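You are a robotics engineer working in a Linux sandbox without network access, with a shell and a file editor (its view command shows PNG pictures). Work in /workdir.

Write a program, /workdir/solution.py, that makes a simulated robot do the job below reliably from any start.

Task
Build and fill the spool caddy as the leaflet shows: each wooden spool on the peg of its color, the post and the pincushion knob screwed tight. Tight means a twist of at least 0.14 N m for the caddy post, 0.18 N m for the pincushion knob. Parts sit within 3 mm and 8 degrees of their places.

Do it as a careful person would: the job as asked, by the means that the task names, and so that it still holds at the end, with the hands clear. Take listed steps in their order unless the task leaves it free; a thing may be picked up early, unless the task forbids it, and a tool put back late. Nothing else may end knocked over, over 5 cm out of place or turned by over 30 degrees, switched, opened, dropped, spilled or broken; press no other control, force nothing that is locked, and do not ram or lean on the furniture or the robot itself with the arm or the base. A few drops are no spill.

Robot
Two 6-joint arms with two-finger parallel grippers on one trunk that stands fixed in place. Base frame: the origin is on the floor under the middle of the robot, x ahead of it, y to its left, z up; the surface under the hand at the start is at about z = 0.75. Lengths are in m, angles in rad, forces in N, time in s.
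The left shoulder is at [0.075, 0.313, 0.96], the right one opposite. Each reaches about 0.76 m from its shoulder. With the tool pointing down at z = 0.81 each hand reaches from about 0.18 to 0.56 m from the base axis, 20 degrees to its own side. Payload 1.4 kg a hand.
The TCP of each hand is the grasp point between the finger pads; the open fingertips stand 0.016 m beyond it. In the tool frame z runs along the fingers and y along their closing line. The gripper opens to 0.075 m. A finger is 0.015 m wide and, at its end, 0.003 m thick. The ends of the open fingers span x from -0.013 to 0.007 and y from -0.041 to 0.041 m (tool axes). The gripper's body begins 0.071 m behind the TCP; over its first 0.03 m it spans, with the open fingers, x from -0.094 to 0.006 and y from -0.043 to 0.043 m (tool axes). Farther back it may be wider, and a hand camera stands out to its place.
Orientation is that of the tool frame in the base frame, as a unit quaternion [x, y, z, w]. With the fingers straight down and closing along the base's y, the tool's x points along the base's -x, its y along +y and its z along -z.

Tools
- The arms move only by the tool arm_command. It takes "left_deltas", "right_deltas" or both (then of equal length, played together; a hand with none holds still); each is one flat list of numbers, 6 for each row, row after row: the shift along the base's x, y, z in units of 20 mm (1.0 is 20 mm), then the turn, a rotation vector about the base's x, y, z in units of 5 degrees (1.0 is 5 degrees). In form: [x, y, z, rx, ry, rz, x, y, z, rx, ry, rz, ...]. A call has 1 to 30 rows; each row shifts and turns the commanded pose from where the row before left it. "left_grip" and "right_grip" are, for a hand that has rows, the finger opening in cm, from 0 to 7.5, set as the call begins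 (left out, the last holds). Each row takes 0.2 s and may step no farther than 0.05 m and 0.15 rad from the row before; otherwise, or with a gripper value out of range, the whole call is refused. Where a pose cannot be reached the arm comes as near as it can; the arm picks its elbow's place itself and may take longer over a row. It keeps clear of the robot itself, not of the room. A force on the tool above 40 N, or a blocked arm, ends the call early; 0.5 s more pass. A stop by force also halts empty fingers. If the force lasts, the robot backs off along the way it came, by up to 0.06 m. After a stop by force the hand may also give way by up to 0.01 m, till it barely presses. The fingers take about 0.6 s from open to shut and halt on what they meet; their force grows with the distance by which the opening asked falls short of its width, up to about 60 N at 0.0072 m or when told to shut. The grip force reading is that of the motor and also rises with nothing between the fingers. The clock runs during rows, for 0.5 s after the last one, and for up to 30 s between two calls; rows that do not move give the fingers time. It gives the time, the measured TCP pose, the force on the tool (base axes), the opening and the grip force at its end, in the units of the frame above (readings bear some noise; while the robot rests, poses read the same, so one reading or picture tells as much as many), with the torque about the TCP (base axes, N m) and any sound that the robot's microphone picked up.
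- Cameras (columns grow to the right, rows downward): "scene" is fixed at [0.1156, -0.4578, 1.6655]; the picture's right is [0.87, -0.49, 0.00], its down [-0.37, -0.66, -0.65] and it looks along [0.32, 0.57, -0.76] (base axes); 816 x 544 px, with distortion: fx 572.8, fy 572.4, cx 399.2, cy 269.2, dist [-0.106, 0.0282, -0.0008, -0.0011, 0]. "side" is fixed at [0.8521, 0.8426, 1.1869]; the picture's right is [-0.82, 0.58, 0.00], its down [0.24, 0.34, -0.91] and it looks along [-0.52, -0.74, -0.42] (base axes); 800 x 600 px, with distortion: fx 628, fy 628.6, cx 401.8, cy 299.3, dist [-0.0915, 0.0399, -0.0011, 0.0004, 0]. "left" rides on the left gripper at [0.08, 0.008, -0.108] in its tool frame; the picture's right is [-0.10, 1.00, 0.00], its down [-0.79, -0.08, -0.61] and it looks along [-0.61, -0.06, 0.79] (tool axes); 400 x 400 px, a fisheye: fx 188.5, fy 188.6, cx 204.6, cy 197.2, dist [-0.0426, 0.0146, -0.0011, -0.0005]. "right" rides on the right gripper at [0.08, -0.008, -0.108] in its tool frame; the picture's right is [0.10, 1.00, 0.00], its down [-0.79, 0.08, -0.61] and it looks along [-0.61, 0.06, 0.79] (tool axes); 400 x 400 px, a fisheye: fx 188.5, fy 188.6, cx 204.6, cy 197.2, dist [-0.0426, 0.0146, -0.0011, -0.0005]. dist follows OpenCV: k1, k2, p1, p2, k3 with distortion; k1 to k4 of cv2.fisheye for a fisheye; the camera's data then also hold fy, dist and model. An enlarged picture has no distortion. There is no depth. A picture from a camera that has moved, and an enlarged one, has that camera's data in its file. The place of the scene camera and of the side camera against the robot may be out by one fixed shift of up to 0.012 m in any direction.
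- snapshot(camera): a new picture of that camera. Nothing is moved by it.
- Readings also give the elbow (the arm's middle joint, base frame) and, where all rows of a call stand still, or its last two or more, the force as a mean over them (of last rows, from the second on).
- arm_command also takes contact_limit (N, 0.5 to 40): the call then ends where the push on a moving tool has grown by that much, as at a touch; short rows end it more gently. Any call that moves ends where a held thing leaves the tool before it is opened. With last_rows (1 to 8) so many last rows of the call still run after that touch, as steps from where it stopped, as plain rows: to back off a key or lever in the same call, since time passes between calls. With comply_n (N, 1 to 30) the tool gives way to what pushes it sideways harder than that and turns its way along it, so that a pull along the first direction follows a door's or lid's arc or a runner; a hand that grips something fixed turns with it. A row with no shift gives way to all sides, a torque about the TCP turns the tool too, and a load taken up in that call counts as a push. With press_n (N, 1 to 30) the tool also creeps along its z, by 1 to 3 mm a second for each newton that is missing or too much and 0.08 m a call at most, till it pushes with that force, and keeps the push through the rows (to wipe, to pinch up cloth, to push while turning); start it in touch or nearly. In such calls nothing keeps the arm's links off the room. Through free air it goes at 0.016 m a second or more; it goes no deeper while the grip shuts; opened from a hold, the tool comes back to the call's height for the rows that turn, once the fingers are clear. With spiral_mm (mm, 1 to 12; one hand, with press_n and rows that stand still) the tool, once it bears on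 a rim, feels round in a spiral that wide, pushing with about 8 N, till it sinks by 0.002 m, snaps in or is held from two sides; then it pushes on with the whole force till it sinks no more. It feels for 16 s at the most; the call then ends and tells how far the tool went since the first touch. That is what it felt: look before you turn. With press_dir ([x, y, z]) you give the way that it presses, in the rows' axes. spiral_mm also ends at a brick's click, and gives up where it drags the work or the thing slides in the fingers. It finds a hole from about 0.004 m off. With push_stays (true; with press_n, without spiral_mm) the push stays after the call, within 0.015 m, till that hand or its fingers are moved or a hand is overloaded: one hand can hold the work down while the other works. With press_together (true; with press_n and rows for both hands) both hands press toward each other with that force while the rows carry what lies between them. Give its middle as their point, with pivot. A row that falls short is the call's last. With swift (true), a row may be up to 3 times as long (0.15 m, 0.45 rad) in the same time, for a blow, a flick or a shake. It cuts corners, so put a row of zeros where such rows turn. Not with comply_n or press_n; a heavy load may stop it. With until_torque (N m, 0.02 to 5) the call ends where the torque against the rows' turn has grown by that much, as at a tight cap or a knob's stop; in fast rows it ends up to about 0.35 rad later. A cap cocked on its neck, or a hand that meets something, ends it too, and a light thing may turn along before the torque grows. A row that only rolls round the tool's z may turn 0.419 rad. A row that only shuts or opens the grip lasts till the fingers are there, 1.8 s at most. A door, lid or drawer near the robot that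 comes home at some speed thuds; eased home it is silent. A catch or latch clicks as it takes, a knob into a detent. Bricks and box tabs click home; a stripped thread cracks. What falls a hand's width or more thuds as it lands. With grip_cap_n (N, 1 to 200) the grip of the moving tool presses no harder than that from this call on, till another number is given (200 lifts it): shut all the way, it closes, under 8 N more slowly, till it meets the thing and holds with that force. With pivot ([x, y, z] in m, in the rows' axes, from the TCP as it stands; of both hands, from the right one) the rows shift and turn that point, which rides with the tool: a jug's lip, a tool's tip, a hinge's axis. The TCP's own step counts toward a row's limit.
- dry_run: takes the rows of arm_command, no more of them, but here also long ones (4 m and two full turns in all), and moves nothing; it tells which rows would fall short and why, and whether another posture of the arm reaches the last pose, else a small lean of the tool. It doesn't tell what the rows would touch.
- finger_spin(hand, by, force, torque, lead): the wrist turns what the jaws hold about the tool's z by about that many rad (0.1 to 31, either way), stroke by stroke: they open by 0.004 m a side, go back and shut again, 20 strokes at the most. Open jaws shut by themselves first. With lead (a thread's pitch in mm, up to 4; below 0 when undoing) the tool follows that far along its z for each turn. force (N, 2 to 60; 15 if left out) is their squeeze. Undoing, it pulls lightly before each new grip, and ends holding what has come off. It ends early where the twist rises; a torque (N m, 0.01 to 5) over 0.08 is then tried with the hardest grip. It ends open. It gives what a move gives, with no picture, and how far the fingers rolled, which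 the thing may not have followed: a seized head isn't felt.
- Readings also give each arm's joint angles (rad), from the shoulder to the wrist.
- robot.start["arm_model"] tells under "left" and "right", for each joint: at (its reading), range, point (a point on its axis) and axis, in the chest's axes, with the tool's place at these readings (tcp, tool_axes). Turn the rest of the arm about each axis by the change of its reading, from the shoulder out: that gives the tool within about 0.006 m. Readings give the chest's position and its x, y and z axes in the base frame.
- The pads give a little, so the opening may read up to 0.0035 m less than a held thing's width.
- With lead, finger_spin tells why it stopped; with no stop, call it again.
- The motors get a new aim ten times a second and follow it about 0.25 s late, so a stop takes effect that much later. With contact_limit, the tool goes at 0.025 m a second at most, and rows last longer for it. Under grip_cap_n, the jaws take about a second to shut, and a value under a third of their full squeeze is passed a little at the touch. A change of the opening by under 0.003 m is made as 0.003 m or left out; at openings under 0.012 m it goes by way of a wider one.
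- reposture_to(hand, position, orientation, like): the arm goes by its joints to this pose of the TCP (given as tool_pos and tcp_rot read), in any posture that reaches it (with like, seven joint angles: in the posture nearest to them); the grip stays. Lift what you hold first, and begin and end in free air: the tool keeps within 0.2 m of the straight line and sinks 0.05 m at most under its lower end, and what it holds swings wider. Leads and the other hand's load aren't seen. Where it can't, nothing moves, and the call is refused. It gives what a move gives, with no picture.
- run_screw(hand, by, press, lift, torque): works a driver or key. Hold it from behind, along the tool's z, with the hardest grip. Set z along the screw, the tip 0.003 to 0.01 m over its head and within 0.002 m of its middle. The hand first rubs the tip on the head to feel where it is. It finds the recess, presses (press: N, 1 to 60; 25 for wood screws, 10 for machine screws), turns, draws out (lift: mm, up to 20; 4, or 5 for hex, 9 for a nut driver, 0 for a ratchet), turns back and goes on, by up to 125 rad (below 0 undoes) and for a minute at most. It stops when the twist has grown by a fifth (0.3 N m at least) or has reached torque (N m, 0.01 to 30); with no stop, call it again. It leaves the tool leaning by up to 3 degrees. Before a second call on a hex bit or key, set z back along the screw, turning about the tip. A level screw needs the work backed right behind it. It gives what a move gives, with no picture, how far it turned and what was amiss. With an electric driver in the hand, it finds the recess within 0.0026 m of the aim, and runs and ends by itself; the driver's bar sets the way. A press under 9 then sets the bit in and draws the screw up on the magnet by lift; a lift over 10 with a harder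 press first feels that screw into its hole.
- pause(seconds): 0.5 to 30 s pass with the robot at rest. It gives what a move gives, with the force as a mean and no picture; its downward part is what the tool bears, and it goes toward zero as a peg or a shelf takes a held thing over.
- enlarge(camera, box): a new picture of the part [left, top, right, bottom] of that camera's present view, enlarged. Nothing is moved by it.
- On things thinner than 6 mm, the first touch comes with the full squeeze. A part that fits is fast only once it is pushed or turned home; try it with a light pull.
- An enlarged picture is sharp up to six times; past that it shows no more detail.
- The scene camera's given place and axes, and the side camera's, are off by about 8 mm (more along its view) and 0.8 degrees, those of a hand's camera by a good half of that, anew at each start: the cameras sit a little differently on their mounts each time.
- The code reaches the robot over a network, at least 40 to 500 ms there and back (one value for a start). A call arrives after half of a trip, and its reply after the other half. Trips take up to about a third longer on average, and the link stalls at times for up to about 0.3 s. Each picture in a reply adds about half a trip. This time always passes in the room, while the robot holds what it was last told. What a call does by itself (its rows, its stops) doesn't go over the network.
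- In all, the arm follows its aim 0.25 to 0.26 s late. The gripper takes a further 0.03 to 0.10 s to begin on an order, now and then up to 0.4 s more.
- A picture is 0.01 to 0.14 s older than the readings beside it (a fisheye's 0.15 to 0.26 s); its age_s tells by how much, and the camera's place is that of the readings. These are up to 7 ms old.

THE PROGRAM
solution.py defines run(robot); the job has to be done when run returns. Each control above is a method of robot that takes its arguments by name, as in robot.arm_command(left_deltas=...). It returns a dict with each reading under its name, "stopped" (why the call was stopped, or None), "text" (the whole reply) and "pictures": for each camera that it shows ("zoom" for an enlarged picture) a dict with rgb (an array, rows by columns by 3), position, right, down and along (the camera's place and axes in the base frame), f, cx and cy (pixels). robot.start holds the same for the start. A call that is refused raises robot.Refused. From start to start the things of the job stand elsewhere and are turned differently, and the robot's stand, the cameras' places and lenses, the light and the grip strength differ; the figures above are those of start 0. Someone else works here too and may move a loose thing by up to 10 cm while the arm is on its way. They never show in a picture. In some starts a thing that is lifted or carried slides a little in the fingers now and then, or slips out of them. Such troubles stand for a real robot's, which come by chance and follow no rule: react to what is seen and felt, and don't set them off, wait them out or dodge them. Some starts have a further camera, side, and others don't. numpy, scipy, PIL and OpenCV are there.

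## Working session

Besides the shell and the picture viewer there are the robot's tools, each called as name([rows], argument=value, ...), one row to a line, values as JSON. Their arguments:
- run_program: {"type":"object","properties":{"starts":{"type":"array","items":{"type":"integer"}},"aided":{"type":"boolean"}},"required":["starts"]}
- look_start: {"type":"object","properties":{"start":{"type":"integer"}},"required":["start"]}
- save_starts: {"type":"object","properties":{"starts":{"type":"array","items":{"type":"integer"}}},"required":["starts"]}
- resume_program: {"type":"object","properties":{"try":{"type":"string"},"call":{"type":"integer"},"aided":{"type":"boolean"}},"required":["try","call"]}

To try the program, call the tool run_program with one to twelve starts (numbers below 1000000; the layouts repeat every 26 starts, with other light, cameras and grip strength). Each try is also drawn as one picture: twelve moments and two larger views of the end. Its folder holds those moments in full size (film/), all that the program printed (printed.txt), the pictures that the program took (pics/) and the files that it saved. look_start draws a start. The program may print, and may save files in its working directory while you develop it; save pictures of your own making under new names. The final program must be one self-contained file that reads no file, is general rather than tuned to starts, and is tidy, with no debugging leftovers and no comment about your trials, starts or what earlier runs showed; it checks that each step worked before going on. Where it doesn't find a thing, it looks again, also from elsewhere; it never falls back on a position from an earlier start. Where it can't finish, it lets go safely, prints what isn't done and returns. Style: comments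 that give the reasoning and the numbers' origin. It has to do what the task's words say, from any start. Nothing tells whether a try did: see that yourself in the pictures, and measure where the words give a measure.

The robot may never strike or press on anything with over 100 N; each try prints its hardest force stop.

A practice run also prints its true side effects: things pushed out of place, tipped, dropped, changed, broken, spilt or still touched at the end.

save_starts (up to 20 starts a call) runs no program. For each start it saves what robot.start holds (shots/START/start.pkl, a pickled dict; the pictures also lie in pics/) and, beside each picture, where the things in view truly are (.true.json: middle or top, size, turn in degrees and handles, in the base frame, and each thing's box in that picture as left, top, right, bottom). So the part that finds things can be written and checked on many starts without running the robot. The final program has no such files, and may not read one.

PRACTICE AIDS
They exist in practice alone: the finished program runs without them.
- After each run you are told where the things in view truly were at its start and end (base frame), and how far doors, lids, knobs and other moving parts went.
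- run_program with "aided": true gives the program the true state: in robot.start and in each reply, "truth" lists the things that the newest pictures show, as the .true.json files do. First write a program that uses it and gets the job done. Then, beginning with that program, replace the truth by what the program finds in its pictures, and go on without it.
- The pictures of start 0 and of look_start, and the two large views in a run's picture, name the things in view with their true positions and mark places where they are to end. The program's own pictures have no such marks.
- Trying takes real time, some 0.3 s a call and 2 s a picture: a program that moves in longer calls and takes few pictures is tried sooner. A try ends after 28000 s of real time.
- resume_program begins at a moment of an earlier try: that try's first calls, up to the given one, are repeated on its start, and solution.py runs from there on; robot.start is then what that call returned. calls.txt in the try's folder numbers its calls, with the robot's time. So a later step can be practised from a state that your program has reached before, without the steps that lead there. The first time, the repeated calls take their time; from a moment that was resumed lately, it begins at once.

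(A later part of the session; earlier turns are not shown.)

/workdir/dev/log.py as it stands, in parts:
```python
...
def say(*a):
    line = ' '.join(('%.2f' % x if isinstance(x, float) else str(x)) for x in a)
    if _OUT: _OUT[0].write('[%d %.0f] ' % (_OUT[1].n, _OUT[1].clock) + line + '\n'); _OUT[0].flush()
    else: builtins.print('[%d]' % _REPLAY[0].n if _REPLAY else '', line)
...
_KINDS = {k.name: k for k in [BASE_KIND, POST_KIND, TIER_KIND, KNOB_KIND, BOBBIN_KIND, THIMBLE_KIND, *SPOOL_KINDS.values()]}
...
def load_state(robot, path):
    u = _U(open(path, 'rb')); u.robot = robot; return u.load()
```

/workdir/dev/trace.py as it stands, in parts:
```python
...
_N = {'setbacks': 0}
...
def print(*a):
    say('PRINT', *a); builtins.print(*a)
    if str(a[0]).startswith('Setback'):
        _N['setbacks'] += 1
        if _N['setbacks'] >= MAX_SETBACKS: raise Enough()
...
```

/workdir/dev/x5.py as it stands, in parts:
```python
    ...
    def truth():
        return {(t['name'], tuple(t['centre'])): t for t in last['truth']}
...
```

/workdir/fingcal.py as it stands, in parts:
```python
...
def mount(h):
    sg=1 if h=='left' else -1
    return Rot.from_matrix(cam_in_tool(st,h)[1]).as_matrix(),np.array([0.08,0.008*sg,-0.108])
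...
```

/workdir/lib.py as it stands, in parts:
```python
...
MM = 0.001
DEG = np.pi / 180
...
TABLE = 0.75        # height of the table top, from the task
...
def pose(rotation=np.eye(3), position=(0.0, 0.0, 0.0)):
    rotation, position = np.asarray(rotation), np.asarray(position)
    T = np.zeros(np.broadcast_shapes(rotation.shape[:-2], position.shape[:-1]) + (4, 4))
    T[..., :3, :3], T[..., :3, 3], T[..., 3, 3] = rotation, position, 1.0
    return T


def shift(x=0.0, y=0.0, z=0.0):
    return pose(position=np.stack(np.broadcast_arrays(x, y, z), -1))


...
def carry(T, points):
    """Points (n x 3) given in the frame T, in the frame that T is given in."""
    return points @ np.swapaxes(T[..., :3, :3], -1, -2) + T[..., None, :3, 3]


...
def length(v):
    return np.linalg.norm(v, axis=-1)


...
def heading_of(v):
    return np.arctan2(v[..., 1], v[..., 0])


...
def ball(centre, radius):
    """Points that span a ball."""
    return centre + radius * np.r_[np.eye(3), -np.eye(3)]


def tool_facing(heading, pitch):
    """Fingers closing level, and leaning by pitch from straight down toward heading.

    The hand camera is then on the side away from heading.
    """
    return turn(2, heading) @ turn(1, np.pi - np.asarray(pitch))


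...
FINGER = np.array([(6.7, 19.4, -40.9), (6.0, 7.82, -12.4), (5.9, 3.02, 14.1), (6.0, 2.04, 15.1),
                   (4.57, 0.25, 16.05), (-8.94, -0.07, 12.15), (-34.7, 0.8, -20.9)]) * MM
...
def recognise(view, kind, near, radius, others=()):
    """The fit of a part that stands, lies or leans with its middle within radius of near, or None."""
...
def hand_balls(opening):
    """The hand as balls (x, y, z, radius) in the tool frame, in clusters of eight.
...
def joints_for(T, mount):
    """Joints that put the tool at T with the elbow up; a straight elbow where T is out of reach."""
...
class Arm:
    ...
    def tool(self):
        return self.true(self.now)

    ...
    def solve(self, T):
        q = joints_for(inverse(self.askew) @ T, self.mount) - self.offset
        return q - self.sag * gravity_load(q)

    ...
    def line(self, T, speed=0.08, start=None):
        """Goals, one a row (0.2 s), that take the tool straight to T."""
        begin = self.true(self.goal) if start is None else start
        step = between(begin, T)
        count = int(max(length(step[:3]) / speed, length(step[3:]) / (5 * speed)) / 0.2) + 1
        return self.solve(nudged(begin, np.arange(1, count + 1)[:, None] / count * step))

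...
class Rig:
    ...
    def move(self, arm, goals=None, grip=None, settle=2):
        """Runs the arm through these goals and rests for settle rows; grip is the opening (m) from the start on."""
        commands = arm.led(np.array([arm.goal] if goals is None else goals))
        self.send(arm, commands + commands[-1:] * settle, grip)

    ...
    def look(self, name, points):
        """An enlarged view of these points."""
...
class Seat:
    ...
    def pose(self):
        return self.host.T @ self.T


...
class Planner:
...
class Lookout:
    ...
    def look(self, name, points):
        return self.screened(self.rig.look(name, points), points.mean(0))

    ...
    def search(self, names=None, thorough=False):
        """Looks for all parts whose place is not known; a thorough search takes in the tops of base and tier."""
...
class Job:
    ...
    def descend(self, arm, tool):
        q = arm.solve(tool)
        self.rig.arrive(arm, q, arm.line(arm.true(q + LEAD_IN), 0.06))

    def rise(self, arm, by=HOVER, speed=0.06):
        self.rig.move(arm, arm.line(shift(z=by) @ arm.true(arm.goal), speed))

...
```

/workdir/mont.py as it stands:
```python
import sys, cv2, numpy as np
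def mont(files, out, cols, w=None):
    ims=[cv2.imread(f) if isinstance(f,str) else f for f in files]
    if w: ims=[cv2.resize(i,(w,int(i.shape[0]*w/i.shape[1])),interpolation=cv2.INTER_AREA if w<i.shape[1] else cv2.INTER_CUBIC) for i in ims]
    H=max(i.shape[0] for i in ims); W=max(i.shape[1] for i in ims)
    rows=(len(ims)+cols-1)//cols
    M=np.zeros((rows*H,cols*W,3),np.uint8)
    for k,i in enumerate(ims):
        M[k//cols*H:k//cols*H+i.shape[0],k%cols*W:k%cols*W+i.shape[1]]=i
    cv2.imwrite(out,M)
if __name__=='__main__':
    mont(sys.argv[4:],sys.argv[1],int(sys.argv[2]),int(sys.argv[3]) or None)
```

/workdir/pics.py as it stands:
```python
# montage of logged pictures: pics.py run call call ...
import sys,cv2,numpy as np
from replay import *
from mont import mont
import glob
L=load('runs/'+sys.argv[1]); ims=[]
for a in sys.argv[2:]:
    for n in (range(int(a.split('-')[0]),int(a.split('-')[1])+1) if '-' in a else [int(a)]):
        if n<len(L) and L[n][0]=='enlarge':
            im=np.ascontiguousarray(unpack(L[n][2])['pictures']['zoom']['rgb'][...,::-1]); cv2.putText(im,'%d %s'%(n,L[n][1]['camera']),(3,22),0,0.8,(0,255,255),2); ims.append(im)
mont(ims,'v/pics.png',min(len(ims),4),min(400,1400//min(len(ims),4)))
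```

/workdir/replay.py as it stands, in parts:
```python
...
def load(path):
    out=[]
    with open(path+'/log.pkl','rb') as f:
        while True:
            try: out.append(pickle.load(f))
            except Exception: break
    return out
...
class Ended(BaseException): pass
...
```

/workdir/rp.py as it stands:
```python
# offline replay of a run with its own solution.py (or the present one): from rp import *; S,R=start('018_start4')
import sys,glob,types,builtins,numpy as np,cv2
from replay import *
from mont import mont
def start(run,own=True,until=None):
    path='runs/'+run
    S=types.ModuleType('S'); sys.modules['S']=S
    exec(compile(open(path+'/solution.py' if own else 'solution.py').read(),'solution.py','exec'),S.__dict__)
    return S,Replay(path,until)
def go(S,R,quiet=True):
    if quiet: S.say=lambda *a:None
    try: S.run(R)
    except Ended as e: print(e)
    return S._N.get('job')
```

View /workdir/v/pics.png

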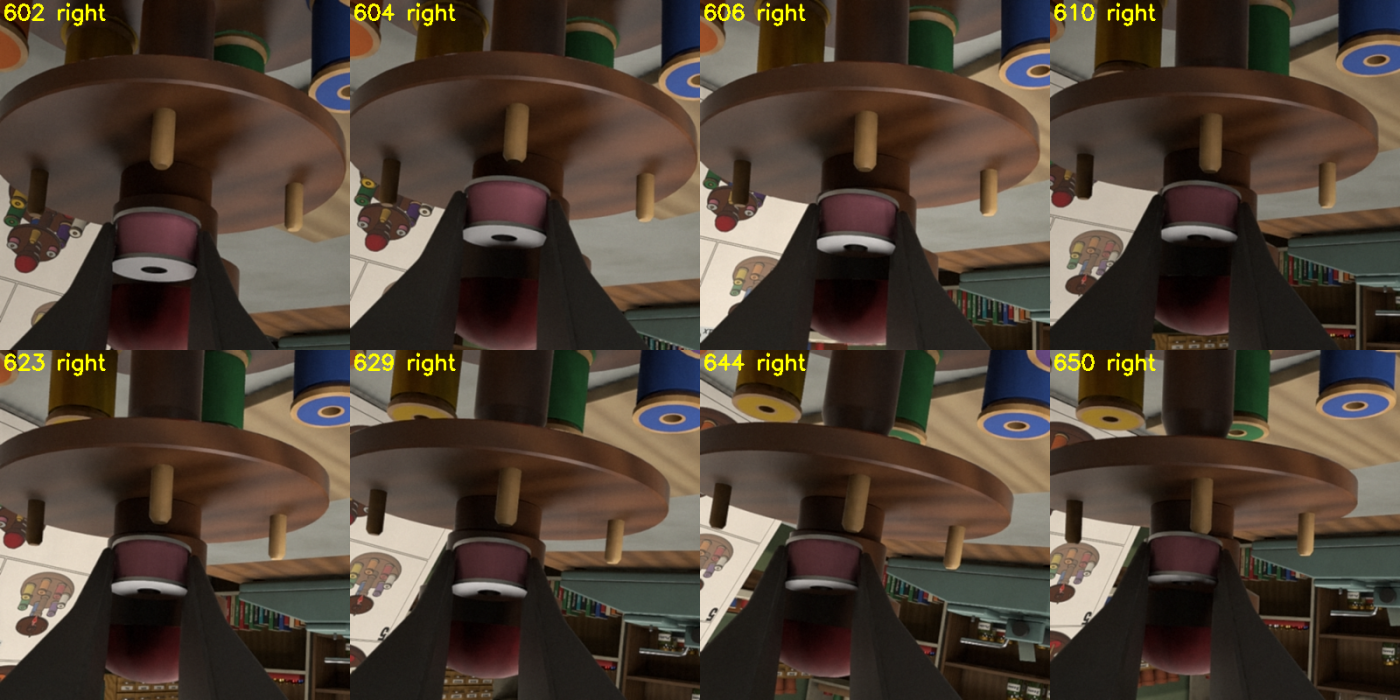

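```bash
cd /workdir && python3 - <<'E'
from replay import *
import numpy as np
for s in (11,2,4,6,13,1,12):
    L=load('runs/027_start%d'%s); last=None; out=[]; first=None
    for n,(name,k,r) in enumerate(L):
        for t in r.get('truth',[]):
            if t['name']=='caddy base':
                c=np.array(t['centre'][:2])*1000
                if first is None: first=c
                if last is None or np.abs(c-last).max()>6: last=c; out.append('%d:%d,%d'%(n,*(c-first)))
    print(s,' '.join(out))
E
./sy 027 11 0 1900 130 | grep "stroke\|plan knob\|plan tier" | sed 's/^\[\([0-9]*\) [0-9]*\]/\1/' | tail -42
```

```text
11 0:0,0 363:-8,-3 525:-16,-2 542:-25,-3 553:-32,-7 560:-41,-6 577:-48,-4 584:-56,-4 601:-65,-2 612:-72,-4 623:-75,5 727:-69,-4 788:-66,3 804:-73,7
2 0:0,0 481:-8,1 502:-15,4 508:-22,3 514:-29,4 520:-36,4 532:-45,3 544:-52,3 556:-63,4 567:-70,5 578:-77,4 589:-75,14 701:-69,21
4 0:0,0 132:-8,-2 284:-12,5 505:-20,6 522:-29,5 554:-37,9 571:-46,11 577:-38,19 583:-37,11
6 0:0,0 611:-7,5 647:-3,12
13 0:0,0 641:-4,-8
1 0:0,0 426:-9,1 833:-1,1
12 0:0,0 292:-7,-2 963:0,-2
168 stroke 110 3.00 caddy -0.8 off [-1.38 1.62] [-83.0, 123.0, -90.0, -172.0]
173 stroke 110 3.00 caddy 0.9 off [-2.32 2.3] [-84.0, 13.0, -90.0, -172.0]
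178 stroke 110 3.00 caddy 0.4 off [-2.67 2.62] [-84.0, -97.0, -90.0, -172.0]
183 stroke 110 3.00 caddy 0.0 off [-2.2 2.4] [-85.0, 153.0, -90.0, -172.0]
188 stroke 110 3.00 caddy -2.4 off [-2.25 -0.94] [-82.0, 43.0, -90.0, -172.0]
193 stroke 110 3.00 caddy 0.2 off [-2.41 -0.01] [-82.0, -66.0, -90.0, -172.0]
198 stroke 110 3.00 caddy 0.4 off [-3.05 -0.12] [-83.0, -176.0, -90.0, -172.0]
203 stroke 110 3.00 caddy 0.6 off [-5.53 0.18] [-84.0, 75.0, -90.0, -172.0]
209 stroke 110 3.00 caddy 0.7 off [-3.76 0.78] [-84.0, -35.0, -90.0, -172.0]
214 stroke 110 3.00 caddy 8.7 off [-1.29 5.4] [-93.0, -144.0, -90.0, -172.0]
221 stroke 110 3.00 caddy 101.3 off [1.91 -6.06] [166.0, 107.0, -90.0, -172.0]
455 plan tier [496 -160 769] t0 right cost 0.22 seat pitch 40 open 41 q [0.32 0.56 0.52 -0.23 0.04 -0.02]
481 plan knob [588 -365 772] t0 right cost 0.04 seat pitch 40 open 60 q [-0.1 0.76 0.14 -0.06 -0.04 0.05]
519 stroke 110 2.00 caddy -0.4 off [-1.62 1.7] [169.0, 109.0, -101.0, 128.0]
524 stroke 110 2.00 caddy -1.0 off [-4.26 -1.87] [170.0, 111.0, -100.0, 18.0]
529 stroke 110 2.00 caddy 2.9 off [-7.4 5.15] [167.0, 108.0, -103.0, -92.0]
535 stroke 110 2.00 caddy 2.3 off [-3.22 -0.65] [165.0, 106.0, -105.0, 158.0]
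540 stroke 110 2.00 caddy 1.8 off [-7.05 2.23] [163.0, 103.0, -107.0, 48.0]
546 stroke 110 2.00 caddy 2.3 off [-6.09 -2.22] [161.0, 101.0, -109.0, -62.0]
552 stroke 110 2.00 caddy 2.1 off [-6.2 -4.74] [158.0, 99.0, -112.0, -172.0]
558 stroke 110 2.00 caddy 3.1 off [-6.78 -0.] [155.0, 96.0, -115.0, 78.0]
564 stroke 110 2.00 caddy 4.1 off [-6.38 1.6] [151.0, 92.0, -119.0, -32.0]
570 stroke 110 2.00 caddy 2.7 off [-5.89 0.66] [149.0, 89.0, -121.0, -143.0]
576 stroke 110 2.00 caddy 3.0 off [-6.76 0.57] [146.0, 86.0, -124.0, 107.0]
582 stroke 110 2.00 caddy 3.1 off [-5.41 -0.67] [142.0, 83.0, -128.0, -4.0]
588 stroke 110 2.00 caddy 2.5 off [-6.09 -0.18] [140.0, 81.0, -130.0, -114.0]
594 stroke 110 2.00 caddy 5.5 off [-6.56 4.99] [135.0, 75.0, -135.0, 136.0]
600 stroke 110 2.00 caddy -0.0 off [-3.77 0.58] [135.0, 75.0, -136.0, 26.0]
605 stroke 110 2.00 caddy 1.0 off [-5.37 -4.02] [134.0, 75.0, -136.0, -84.0]
611 stroke 110 2.00 caddy 1.0 off [-4.82 0.26] [132.0, 73.0, -137.0, 167.0]
616 stroke 110 2.00 caddy 2.6 off [-9.96 -0.61] [130.0, 71.0, -140.0, 56.0]
622 stroke 110 2.00 caddy 1.7 off [-4.93 0.21] [128.0, 69.0, -142.0, -54.0]
627 stroke 110 2.00 caddy 8.4 off [-3.96 6.08] [120.0, 61.0, -150.0, -163.0]
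634 stroke 110 2.00 caddy 88.2 off [4.33 -2.5] [32.0, -28.0, 121.0, 88.0]
731 stroke 110 0.00 caddy 108.2 off [-0.88 -1.54] [-77.0, -136.0, 13.0, -22.0]
737 stroke 31 0.00 caddy 27.4 off [-0.1 4.24] [-105.0, -164.0, -15.0, -50.0]
792 stroke 110 0.00 caddy 108.4 off [0.85 0.08] [146.0, 87.0, -124.0, -160.0]
797 stroke 110 0.00 caddy 108.3 off [0.57 2.12] [38.0, -21.0, 128.0, 91.0]
802 stroke 110 0.00 caddy 108.3 off [5.03 0.47] [-70.0, -130.0, 19.0, -18.0]
808 stroke 18 0.00 caddy 16.6 off [-7.73 4.61] [-87.0, -146.0, 3.0, -34.0]
```

```bash
cd /workdir && cat > t34.py <<'E'
from replay import *
import glob,re,pickle,os
from lib import *
np.set_printoptions(precision=3,suppress=True,linewidth=200)
ok=[];bad=[]
for d in sorted(glob.glob('runs/02[4-7]_start*')):
    if not os.path.exists(d+'/log.pkl'): continue
    for n,(name,k,r) in enumerate(load(d)):
        if name!='arm_command' or 'refused' in r: continue
        for a,sd in (('left',1),('right',-1)):
            if a+'_deltas' not in k: continue
            T=pose(Rotation.from_quat(r[a+'_tcp_rot']).as_matrix(),r[a+'_tool_pos']); m=np.array([0.06,0.3*sd,0.96])
            cam=(T@np.r_[0.08,0,-0.108,1])[:3]; q=joints_for(T,m)
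            row=(d[5:],n,a,T[:3,3]*[1,sd,1],cam*[1,sd,1],round(length((cam-m)[:2]),3),q.round(2))
            mm=re.search(r'out of reach[^\n]*',r['text'])
            if mm: print(*row,mm.group(0)[60:130])
            elif cam[0]<0.2 and cam[2]<0.95: ok.append(row)
for row in sorted(ok,key=lambda r:r[5])[:8]: print('ok',*row)
for row in sorted(ok,key=lambda r:r[4][0])[:8]: print('ok',*row)
E
python3 t34.py
```

```text
024_start15 394 left [0.285 0.266 0.915] [0.286 0.277 1.049] 0.228 [-0.01  0.61  0.03  1.58 -0.17 -0.08] : joint 4 at its end (1 is at the shoulder); short by 0.013 m and 0.03
024_start15 396 left [0.284 0.266 0.915] [0.286 0.277 1.049] 0.228 [-0.01  0.61  0.03  1.58 -0.17 -0.08] : joint 4 at its end (1 is at the shoulder); short by 0.013 m and 0.03
024_start2 203 left [0.546 0.1   0.851] [0.524 0.226 0.893] 0.47 [-0.29  0.9  -0.5   0.87 -0.54  1.02] : the arm can't take that pose from this posture; short by 0.0 m and 0
026_start4 201 left [ 0.44  -0.004  0.832] [0.343 0.087 0.852] 0.354 [-0.66  0.52  0.39 -0.12 -0.07  0.07] : the arm can't take that pose from this posture; short by 0.0 m and 0
027_start10 291 left [0.296 0.419 0.809] [0.189 0.358 0.863] 0.141 [ 0.47 -0.03  1.1  -0.01  0.01 -0.06] : the arm would meet the robot's body; short by 0.007 m and 0.0 rad)
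027_start10 309 left [0.298 0.416 0.792] [0.195 0.359 0.856] 0.147 [ 0.46  0.09  1.03  0.01  0.   -0.06] : the arm would meet the robot's body; short by 0.003 m and 0.017 rad)
027_start11 217 left [0.525 0.049 0.853] [0.521 0.179 0.889] 0.476 [-0.38  0.9  -0.5   0.86 -0.6   1.07] : the arm can't take that pose from this posture; short by 0.0 m and 0
027_start11 630 left [0.458 0.051 0.896] [0.451 0.183 0.92 ] 0.408 [-0.4   0.55 -0.03  0.67 -0.67  0.98] : the arm can't take that pose from this posture; short by 0.0 m and 0
027_start11 733 left [0.457 0.045 0.901] [0.334 0.058 0.954] 0.365 [-0.63  0.53 -0.07  0.65  0.27 -0.44] : the arm can't take that pose from this posture; short by 0.0 m and 0
027_start7 323 left [0.281 0.42  0.797] [0.188 0.35  0.863] 0.137 [ 0.48  0.03  1.06  0.06  0.06 -0.15] : the arm would meet the robot's body; short by 0.005 m and 0.0 rad)
ok 027_start12 887 left [0.242 0.275 0.771] [0.172 0.28  0.885] 0.113 [-0.06  0.31  0.88  0.46 -0.07 -0.07]
ok 027_start12 886 left [0.242 0.275 0.771] [0.172 0.282 0.886] 0.114 [-0.06  0.31  0.88  0.47 -0.07 -0.06]
ok 027_start12 888 left [0.243 0.274 0.817] [0.173 0.28  0.932] 0.115 [-0.06  0.16  0.81  0.69 -0.07 -0.07]
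ok 027_start12 884 left [0.245 0.276 0.816] [0.175 0.283 0.931] 0.116 [-0.05  0.17  0.81  0.68 -0.07 -0.06]
ok 024_start12 115 left [0.252 0.241 0.771] [0.181 0.276 0.879] 0.123 [-0.27  0.29  0.88  0.41 -0.06  0.1 ]
ok 024_start12 112 left [0.254 0.241 0.803] [0.182 0.276 0.911] 0.124 [-0.27  0.19  0.83  0.56 -0.06  0.1 ]
ok 024_start12 114 left [0.254 0.24  0.776] [0.182 0.276 0.883] 0.124 [-0.27  0.28  0.87  0.43 -0.07  0.1 ]
ok 024_start12 116 left [0.258 0.24  0.82 ] [0.185 0.276 0.927] 0.127 [-0.27  0.14  0.8   0.64 -0.06  0.1 ]
ok 027_start12 887 left [0.242 0.275 0.771] [0.172 0.28  0.885] 0.113 [-0.06  0.31  0.88  0.46 -0.07 -0.07]
ok 027_start12 886 left [0.242 0.275 0.771] [0.172 0.282 0.886] 0.114 [-0.06  0.31  0.88  0.47 -0.07 -0.06]
ok 027_start12 888 left [0.243 0.274 0.817] [0.173 0.28  0.932] 0.115 [-0.06  0.16  0.81  0.69 -0.07 -0.07]
ok 027_start12 884 left [0.245 0.276 0.816] [0.175 0.283 0.931] 0.116 [-0.05  0.17  0.81  0.68 -0.07 -0.06]
ok 024_start12 115 left [0.252 0.241 0.771] [0.181 0.276 0.879] 0.123 [-0.27  0.29  0.88  0.41 -0.06  0.1 ]
ok 024_start12 114 left [0.254 0.24  0.776] [0.182 0.276 0.883] 0.124 [-0.27  0.28  0.87  0.43 -0.07  0.1 ]
ok 024_start12 112 left [0.254 0.241 0.803] [0.182 0.276 0.911] 0.124 [-0.27  0.19  0.83  0.56 -0.06  0.1 ]
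ok 027_start10 329 left [0.294 0.421 0.83 ] [0.183 0.484 0.874] 0.221 [ 0.69  0.03  0.9   0.42 -0.56  1.13]
```

```bash
cd /workdir && python3 - <<'E'
import re,glob
for d in sorted(glob.glob('runs/02[47]_start*')):
    try: L=[l for l in open(d+'/say.txt') if ' search ' in l]
    except: continue
    if not L: continue
    out=[]
    for part in L[0].split(';'):
        m=re.search(r'(\w+) err \[\s*(-?\d+)\s+(-?\d+)\s+(-?\d+)\]',part)
        if m:
            if max(abs(int(v)) for v in m.groups()[1:])>6: out.append(m.group(1)+str(list(map(int,m.groups()[1:]))))
        else: out.append(part.strip()[-24:])
    print(d[5:],' '.join(out)[:200])
E
./sy 027 12 870 884 150
```

```text
024_start0 bobbin[-11, 33, 14]
024_start1 white[-28, -1033, 11] bobbin[-14, -7, 14]
024_start11 
024_start12 
024_start13 
024_start15 
024_start2 knob[14, -21, -15]
024_start3 
024_start4 
024_start5 
024_start7 
024_start8 
027_start0 bobbin[-11, 35, 14]
027_start1 white[132, -342, -4] bobbin[-17, 31, 14]
027_start10 
027_start11 
027_start12 
027_start13 
027_start14 knob[36, 14, -18]
027_start2 knob[12, 13, -9]
027_start4 
027_start6 white[166, -308, -34]
027_start7 
027_start9 post[-13, -4, 0] green[-14, -4, 0] yellow[-13, -4, 0] orange[-12, -4, 0] red[-14, -4, 0] white[152, -575, -28] purple[-13, -4, 1] blue[-13, -3, 0] tier[-12, -4, 0] knob[-13, -3, 0] bobbin[-12, -4, 0] 
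[870 1566] down err [0.05 -1.31 1.33] F [0.4 1.4 3.8]
[875 1575] stroke 49 0.00 caddy 45.2 off [0.92 4.07] [28.0, -47.0, -153.0, 88.0]
[876 1579] plan bobbin [240 280 760] t90 left cost 2.46 seat pitch -35 open 35 q [-0.05 0.82 0.34 1.05 -0.09 -0.03]
[878 1586] hover [2.42 1.9 0.01] [242 282 760] t90 ok
[879 1589] down err [2.84 1.99 9.92] F [-2.9 2.6 7.4]
[879 1589] PRINT Setback: the hand does not get down to the bobbin.
[884 1595] plan bobbin [242 282 760] t90 left cost 3.51 seat pitch -5 open 35 q [-0.06 0.34 0.85 0.5 -0.06 -0.07]
```

```bash
cd /workdir && cp -r src bak/src_c10a && mkdir -p rec && cat > t35.py <<'E'
# dump every recognise() call of a run, with the truth at that time
from rp import *
import pickle,sys
run,until=sys.argv[1],int(sys.argv[2])
S,R=start(run,until=until or None)
out=[]; orc=S.recognise
def rc(view,kind,near,rad,others=()):
    r=orc(view,kind,near,rad,others); job=S._N['job']; caller=sys._getframe(1).f_code.co_name
    b=R.truth['caddy base']; off=job.world.base.T[:3,3]-np.r_[b['centre'][:2],0.75]
    names={id(k.shape):k.name for k in S._KINDS.values()}
    out.append(dict(run=run,n=R.n-1,cam=R.log[R.n-1][1].get('camera'),caller=caller,png=cv2.imencode('.png',view.rgb)[1],f=view.f,c=view.centre,T=view.T,cov=np.packbits(view.covered>0.5),kind=kind.name,near=near,rad=rad,
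        others=[(names[id(s)],T) for s,T in others],fit=r and (r.T,r.support,r.seen),truth=[(t['name'],np.array(t['centre'])+off,t['tilt']) for t in R.truth.values()],
        leaflet=job.world.leaflet,boards=job.world.boards,base=job.world.base.T))
    return r
S.recognise=rc
if until==1: 
    R.until=len(R.log)
    def stop(*a): raise Ended('searched')
    S.Planner.next_step=stop
go(S,R)
pickle.dump(out,open('rec/%s.pkl'%run,'wb')); print(run,len(out))
E
( for s in 0 2 4 10 11 12 13; do echo 027_start$s 1; done; echo 027_start9 800; echo 027_start14 830; echo 027_start7 0;  echo 027_start1 520; echo 027_start6 520; for s in 0 1 2 3 5 8 15; do echo 024_start$s 1; done ) | OMP_NUM_THREADS=1 nohup xargs -P2 -L1 python3 t35.py > rec/log.txt 2>&1 &
sleep 1; echo started; cat dev/*.py | wc -l; ls dev; cat build.py edit.py
```

```text
started
656
log.py
opt.py
trace.py
x1.py
x10.py
x11.py
x12.py
x2.py
x3.py
x3lib.py
x4.py
x5.py
x6.py
x7.py
x8.py
x9.py
import sys, glob
parts=sorted(glob.glob('src/*.py'))
skip=[a[1:] for a in sys.argv[1:] if a.startswith('-')]
text=''.join(open(p).read() for p in parts if not any(s in p for s in skip))
open('lib.py','w').write(text)
extra=[a for a in sys.argv[1:] if not a.startswith('-')]
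open('solution.py','w').write(text+''.join('\n'+open(p).read() for p in extra))
print(len(text.splitlines()),'lines')
def sub(p, *pairs):
    p='/workdir/src/'+p if '/' not in p else p
    s=open(p).read()
    for a,b in pairs:
        assert s.count(a)==1,(p,a,s.count(a))
        s=s.replace(a,b)
    open(p,'w').write(s)
def swap(p, start, end, new):
    """replace from start marker up to (not including) end marker"""
    p='/workdir/src/'+p if '/' not in p else p
    s=open(p).read(); assert s.count(start)==1,(start,s.count(start)); a=s.index(start); b=s.index(end,a+1) if end else len(s)
    open(p,'w').write(s[:a]+new+s[b:])
```

```bash
cd /workdir && grep STATE runs/027_start10/say.txt | head -12; cat > dev/x13.py <<'E'
@logged
def run(robot):
    job = load_state(robot, '/workdir/runs/027_start10/state_survey.pkl'); rig = job.rig
    low = lambda T, o: (carry(T, hand_balls(o)[192:194, :3])[:, 2].min() - 0.016 - TABLE) * 1000
    for arm, spot in ((rig.arms[1], (0.66, -0.44)),):
        for pitch in 62, 74:
            T = shift(*spot, 0.85) @ tool_facing(heading_of(np.r_[spot] - arm.mount[:2]), pitch * DEG)
            T = shift(z=(12 - low(T, 0.04)) * MM) @ T
            job.lookout.go(arm, arm.solve(shift(z=0.04) @ T), grip=0.04)
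            job.descend(arm, T)
            for k in range(13):
                T = shift(z=-0.003) @ T
                rig.move(arm, arm.line(T, 0.01))
                tip = carry(arm.tool, FINGER)[:, 2].min() - TABLE
                say(pitch, 'goal low %.1f' % low(T, 0.04), 'is %.1f' % low(arm.tool, 0.04), 'tip %.1f' % (tip * 1000), 'eye %.1f' % (((arm.tool @ arm.camera)[2, 3] - TABLE) * 1000), 'pitch %.1f' % (np.arctan2(-arm.tool[2, 0], -arm.tool[2, 2]) / DEG), arm.force)
                if low(arm.tool, 0.04) - low(T, 0.04) > 9 or tip < 0.003: break
            rig.look('scene', ball(arm.tool[:3, 3], 0.15)); rig.look('side', ball(arm.tool[:3, 3], 0.15))
            job.rise(arm, 0.06)
E
python3 build.py dev/log.py dev/trace.py dev/x13.py
```

```text
[122 98] STATE survey after call 121
[222 371] STATE 0 after call 221
[258 420] STATE 1 after call 257
[288 463] STATE 2 after call 287
[354 552] STATE 3 after call 353
[385 593] STATE 4 after call 384
[576 994] STATE 5 after call 575
[602 1036] STATE 6 after call 601
[635 1086] STATE 7 after call 634
[664 1131] STATE 8 after call 663
[726 1229] STATE 10 after call 725
[751 1273] STATE 11 after call 750
2201 lines
```

resume_program(try="027_start10", call=121, aided=true)

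```text
start 10: the program ran to its end; ended at 198 s after 30 calls; force stops 0; side effects: none; picture: runs/028_start10/film.png
truly, at the start (base frame, m): caddy base middle [0.544, 0.101, 0.775], turned -98.0 degrees; green wooden spool middle [0.515, 0.408, 0.779], turned -172.0 degrees; white wooden spool middle [0.47, 0.315, 0.779], turned 180.0 degrees; red wooden spool middle [0.317, 0.155, 0.77], turned -33.0 degrees; purple wooden spool middle [0.446, 0.373, 0.779], turned -63.0 degrees; yellow wooden spool middle [0.53, 0.315, 0.779], turned 180.0 degrees; blue wooden spool middle [0.572, 0.45, 0.77], turned 71.0 degrees; orange wooden spool middle [0.298, 0.418, 0.77], turned 97.0 degrees; upper caddy tier middle [0.498, -0.105, 0.769], turned -90.0 degrees; pink-wound steel bobbin middle [0.465, -0.205, 0.765], turned 180.0 degrees; pink-wound steel bobbin middle [0.515, -0.205, 0.765], turned 180.0 degrees; pink-wound steel bobbin middle [0.323, 0.015, 0.756], turned 67.0 degrees; brass thimble middle [0.63, -0.332, 0.761], turned 3.0 degrees; caddy post middle [0.303, 0.216, 0.764], turned -43.0 degrees; pincushion knob middle [0.745, -0.172, 0.772], turned 64.0 degrees; spool board middle [0.53, 0.315, 0.754], turned -90.0 degrees
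truly, at the end (base frame, m): caddy base middle [0.544, 0.101, 0.775], turned -98.0 degrees; green wooden spool middle [0.515, 0.408, 0.779], turned -172.0 degrees; white wooden spool middle [0.47, 0.315, 0.779], turned 180.0 degrees; red wooden spool middle [0.317, 0.155, 0.77], turned -33.0 degrees; purple wooden spool middle [0.446, 0.373, 0.779], turned -63.0 degrees; yellow wooden spool middle [0.53, 0.315, 0.779], turned 180.0 degrees; blue wooden spool middle [0.572, 0.45, 0.77], turned 71.0 degrees; orange wooden spool middle [0.298, 0.418, 0.77], turned 97.0 degrees; upper caddy tier middle [0.498, -0.105, 0.769], turned -90.0 degrees; pink-wound steel bobbin middle [0.465, -0.205, 0.765], turned 180.0 degrees; pink-wound steel bobbin middle [0.515, -0.205, 0.765], turned 180.0 degrees; pink-wound steel bobbin middle [0.323, 0.015, 0.756], turned 67.0 degrees; brass thimble middle [0.63, -0.332, 0.761], turned 3.0 degrees; caddy post middle [0.303, 0.216, 0.764], turned -43.0 degrees; pincushion knob middle [0.745, -0.172, 0.772], turned 64.0 degrees; bobbin board middle [0.54, -0.145, 0.758], turned -90.0 degrees
```

```bash
cd /workdir && cat runs/028_start10/say.txt; cat rec/log.txt; n=$(python3 -c "
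from replay import *
L=load('runs/028_start10'); print(' '.join(str(i) for i,l in enumerate(L) if l[0]=='enlarge'))"); python3 pics.py 028_start10 $n
```

```text
[3 156]   down err [1.03 0.78 2.2 ] F [1.9 1.1 3.7]
[4 158] 62 goal low 9.0 is 10.9 tip 36.9 eye 30.4 pitch 62.3 [-0.3  0.9  4.2]
[5 159] 62 goal low 6.0 is 7.7 tip 33.6 eye 27.1 pitch 62.3 [1.  0.6 3.2]
[6 161] 62 goal low 3.0 is 4.1 tip 29.8 eye 23.5 pitch 62.2 [1.5 0.7 3.1]
[7 162] 62 goal low 0.0 is 0.5 tip 26.0 eye 19.9 pitch 62.2 [0.  1.1 3.3]
[8 164] 62 goal low -3.0 is -0.8 tip 25.4 eye 18.6 pitch 62.4 [1.5 0.1 3.1]
[9 165] 62 goal low -6.0 is -5.7 tip 19.8 eye 13.7 pitch 62.2 [-0.4  1.3  3. ]
[10 167] 62 goal low -9.0 is -7.2 tip 18.9 eye 12.3 pitch 62.4 [-9.4  2.4  3.9]
[11 168] 62 goal low -12.0 is -7.8 tip 18.0 eye 11.6 pitch 62.3 [-8.7  3.2  5.3]
[12 170] 62 goal low -15.0 is -7.9 tip 17.9 eye 11.5 pitch 62.3 [-11.    2.9   7.8]
[13 171] 62 goal low -18.0 is -8.4 tip 17.8 eye 11.1 pitch 62.4 [-12.2   3.1   9.6]
[18 180]   down err [1.21 0.63 1.9 ] F [1.7 0.8 3.2]
[19 182] 74 goal low 9.0 is 9.4 tip 67.9 eye 30.3 pitch 74.5 [0.8 1.2 3.7]
[20 183] 74 goal low 6.0 is 9.1 tip 67.9 eye 30.0 pitch 74.6 [-7.4  1.7  4. ]
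[21 185] 74 goal low 3.0 is 5.5 tip 63.2 eye 26.4 pitch 74.2 [-7.5  3.6  4.5]
[22 186] 74 goal low 0.0 is 2.5 tip 60.9 eye 23.5 pitch 74.5 [-6.4  2.8  5. ]
[23 188] 74 goal low -3.0 is 0.2 tip 59.5 eye 21.2 pitch 74.8 [-4.9  2.9  4.4]
[24 189] 74 goal low -6.0 is -3.0 tip 55.9 eye 18.0 pitch 74.6 [-5.7  1.9  4.4]
[25 191] 74 goal low -9.0 is -5.9 tip 53.3 eye 15.1 pitch 74.8 [-4.6  2.9  3.8]
[26 192] 74 goal low -12.0 is -6.7 tip 52.6 eye 14.4 pitch 74.8 [-8.5  2.   7. ]
[27 194] 74 goal low -15.0 is -6.7 tip 52.6 eye 14.4 pitch 74.8 [-9.9  4.2  9.3]
[28 195] 74 goal low -18.0 is -6.8 tip 52.8 eye 14.3 pitch 74.9 [-9.6  3.4 11.2]
[31 198] real time 41.75
searched
027_start0 28
searched
027_start2 24
searched
027_start4 19
searched
027_start10 33
searched
027_start12 28
searched
027_start11 36
searched
027_start13 25
```

View /workdir/v/pics.png

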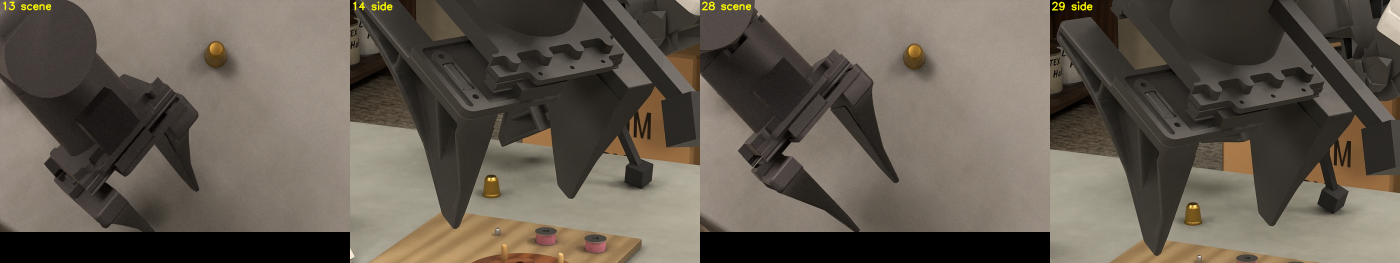

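```bash
cd /workdir && cat > t36.py <<'E'
import re,glob,numpy as np,sys
np.set_printoptions(precision=1,suppress=True,linewidth=200)
rows=[]
num=r'\[\s*(\S+)\s+(\S+)\s+(\S+?)\s*\]'
for d in sorted(glob.glob('runs/%s_start*'%sys.argv[1])):
    plan=dn=None
    for l in open(d+'/say.txt'):
        m=re.search(r'plan (\w+) \[\s*(-?\d+)\s+(-?\d+)\s+(\d+)\] t(\d+) (\w+) cost ([\d.]+) (\w+).*pitch (-?\d+).* q \[\s*(\S+)\s+(\S+)\s+(\S+)',l)
        if m: plan=m.groups() if m.group(8)!='spin' else None; dn=None
        m=re.search(r'down err '+num,l)
        if m and plan and dn is None: dn=np.array(m.groups(),float)
        m=re.search(r' held '+num,l)
        if m and plan and dn is not None:
            x,y,z=map(float,m.groups()); p=np.radians(float(plan[8])); yaw=float(plan[9])
            rows.append((plan[0],float(plan[8]),float(plan[11]),z*np.sin(p)-x*np.cos(p),-z*np.cos(p)-x*np.sin(p),dn[0]*np.cos(yaw)+dn[1]*np.sin(yaw),dn[2],int(plan[4]))); plan=None
A=np.array([r[1:] for r in rows]); K=np.array([r[0] for r in rows])
for name,m in [('p<20',A[:,0]<20),('20-44',(A[:,0]>=20)&(A[:,0]<45)),('45+',A[:,0]>=45),('45+ far',(A[:,0]>=45)&(A[:,1]<-0.5))]+[(k,K==k) for k in('bobbin','thimble','knob','tier','post')]:
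    print(name,m.sum(),'part fwd',np.percentile(A[m,2],[0,10,50,90,100]),'up',np.percentile(A[m,3],[0,50,100]),'| hand radial',np.percentile(A[m,4],[0,10,50,90,100]),'dz',np.percentile(A[m,5],[0,50,100]))
E
python3 t36.py 027; cat rec/log.txt | grep start
```

```text
p<20 23 part fwd [-14.3  -4.7  -0.3   0.5   0.6] up [-2.5  0.9  3. ] | hand radial [-3.4 -1.5  0.7  1.3  2.3] dz [-3.5  0.1  2.1]
20-44 106 part fwd [-3.2 -1.7 -0.4  1.2  2.9] up [-2.5  0.6  2.2] | hand radial [-1.5  0.   1.2  2.   2.4] dz [-0.8  1.   4.6]
45+ 38 part fwd [-5.9 -3.4 -0.9  2.4  4. ] up [-2.2  0.1  1.8] | hand radial [-1.5 -0.5  0.9  1.8  2.7] dz [-3.2  1.2  3.6]
45+ far 15 part fwd [-5.9 -4.2 -0.4  2.9  4. ] up [-1.3 -0.2  1.8] | hand radial [-1.5 -1.   0.4  1.6  2. ] dz [-3.2  1.2  3.6]
bobbin 35 part fwd [-3.5 -2.  -0.4  2.2  4. ] up [-2.5  0.6  1.7] | hand radial [-3.4 -0.4  0.9  1.8  2.5] dz [-3.5  0.5  2.9]
thimble 15 part fwd [-2.8 -1.5 -0.5  0.9  1.8] up [-1.5 -0.4  0.9] | hand radial [-0.4  0.5  1.   1.6  1.9] dz [-1.3  1.2  3.6]
knob 8 part fwd [-5.9 -4.1 -1.9 -0.1 -0. ] up [-1.3  0.5  1.9] | hand radial [-1.5 -1.2  1.2  1.9  2.4] dz [-3.2  1.   2.3]
tier 10 part fwd [-3.2 -1.9 -1.   1.4  1.9] up [-2.2  0.6  2. ] | hand radial [-0.2  0.6  1.5  2.   2.1] dz [0.4 1.2 2.8]
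post 16 part fwd [-3.3 -1.6 -0.5  0.6  2.9] up [-2.4  0.1  3. ] | hand radial [-1.2 -0.5  0.9  1.3  2.2] dz [-0.7  1.   2.1]
027_start0 28
027_start2 24
027_start4 19
027_start10 33
027_start12 28
027_start11 36
027_start13 25
027_start14 132
```

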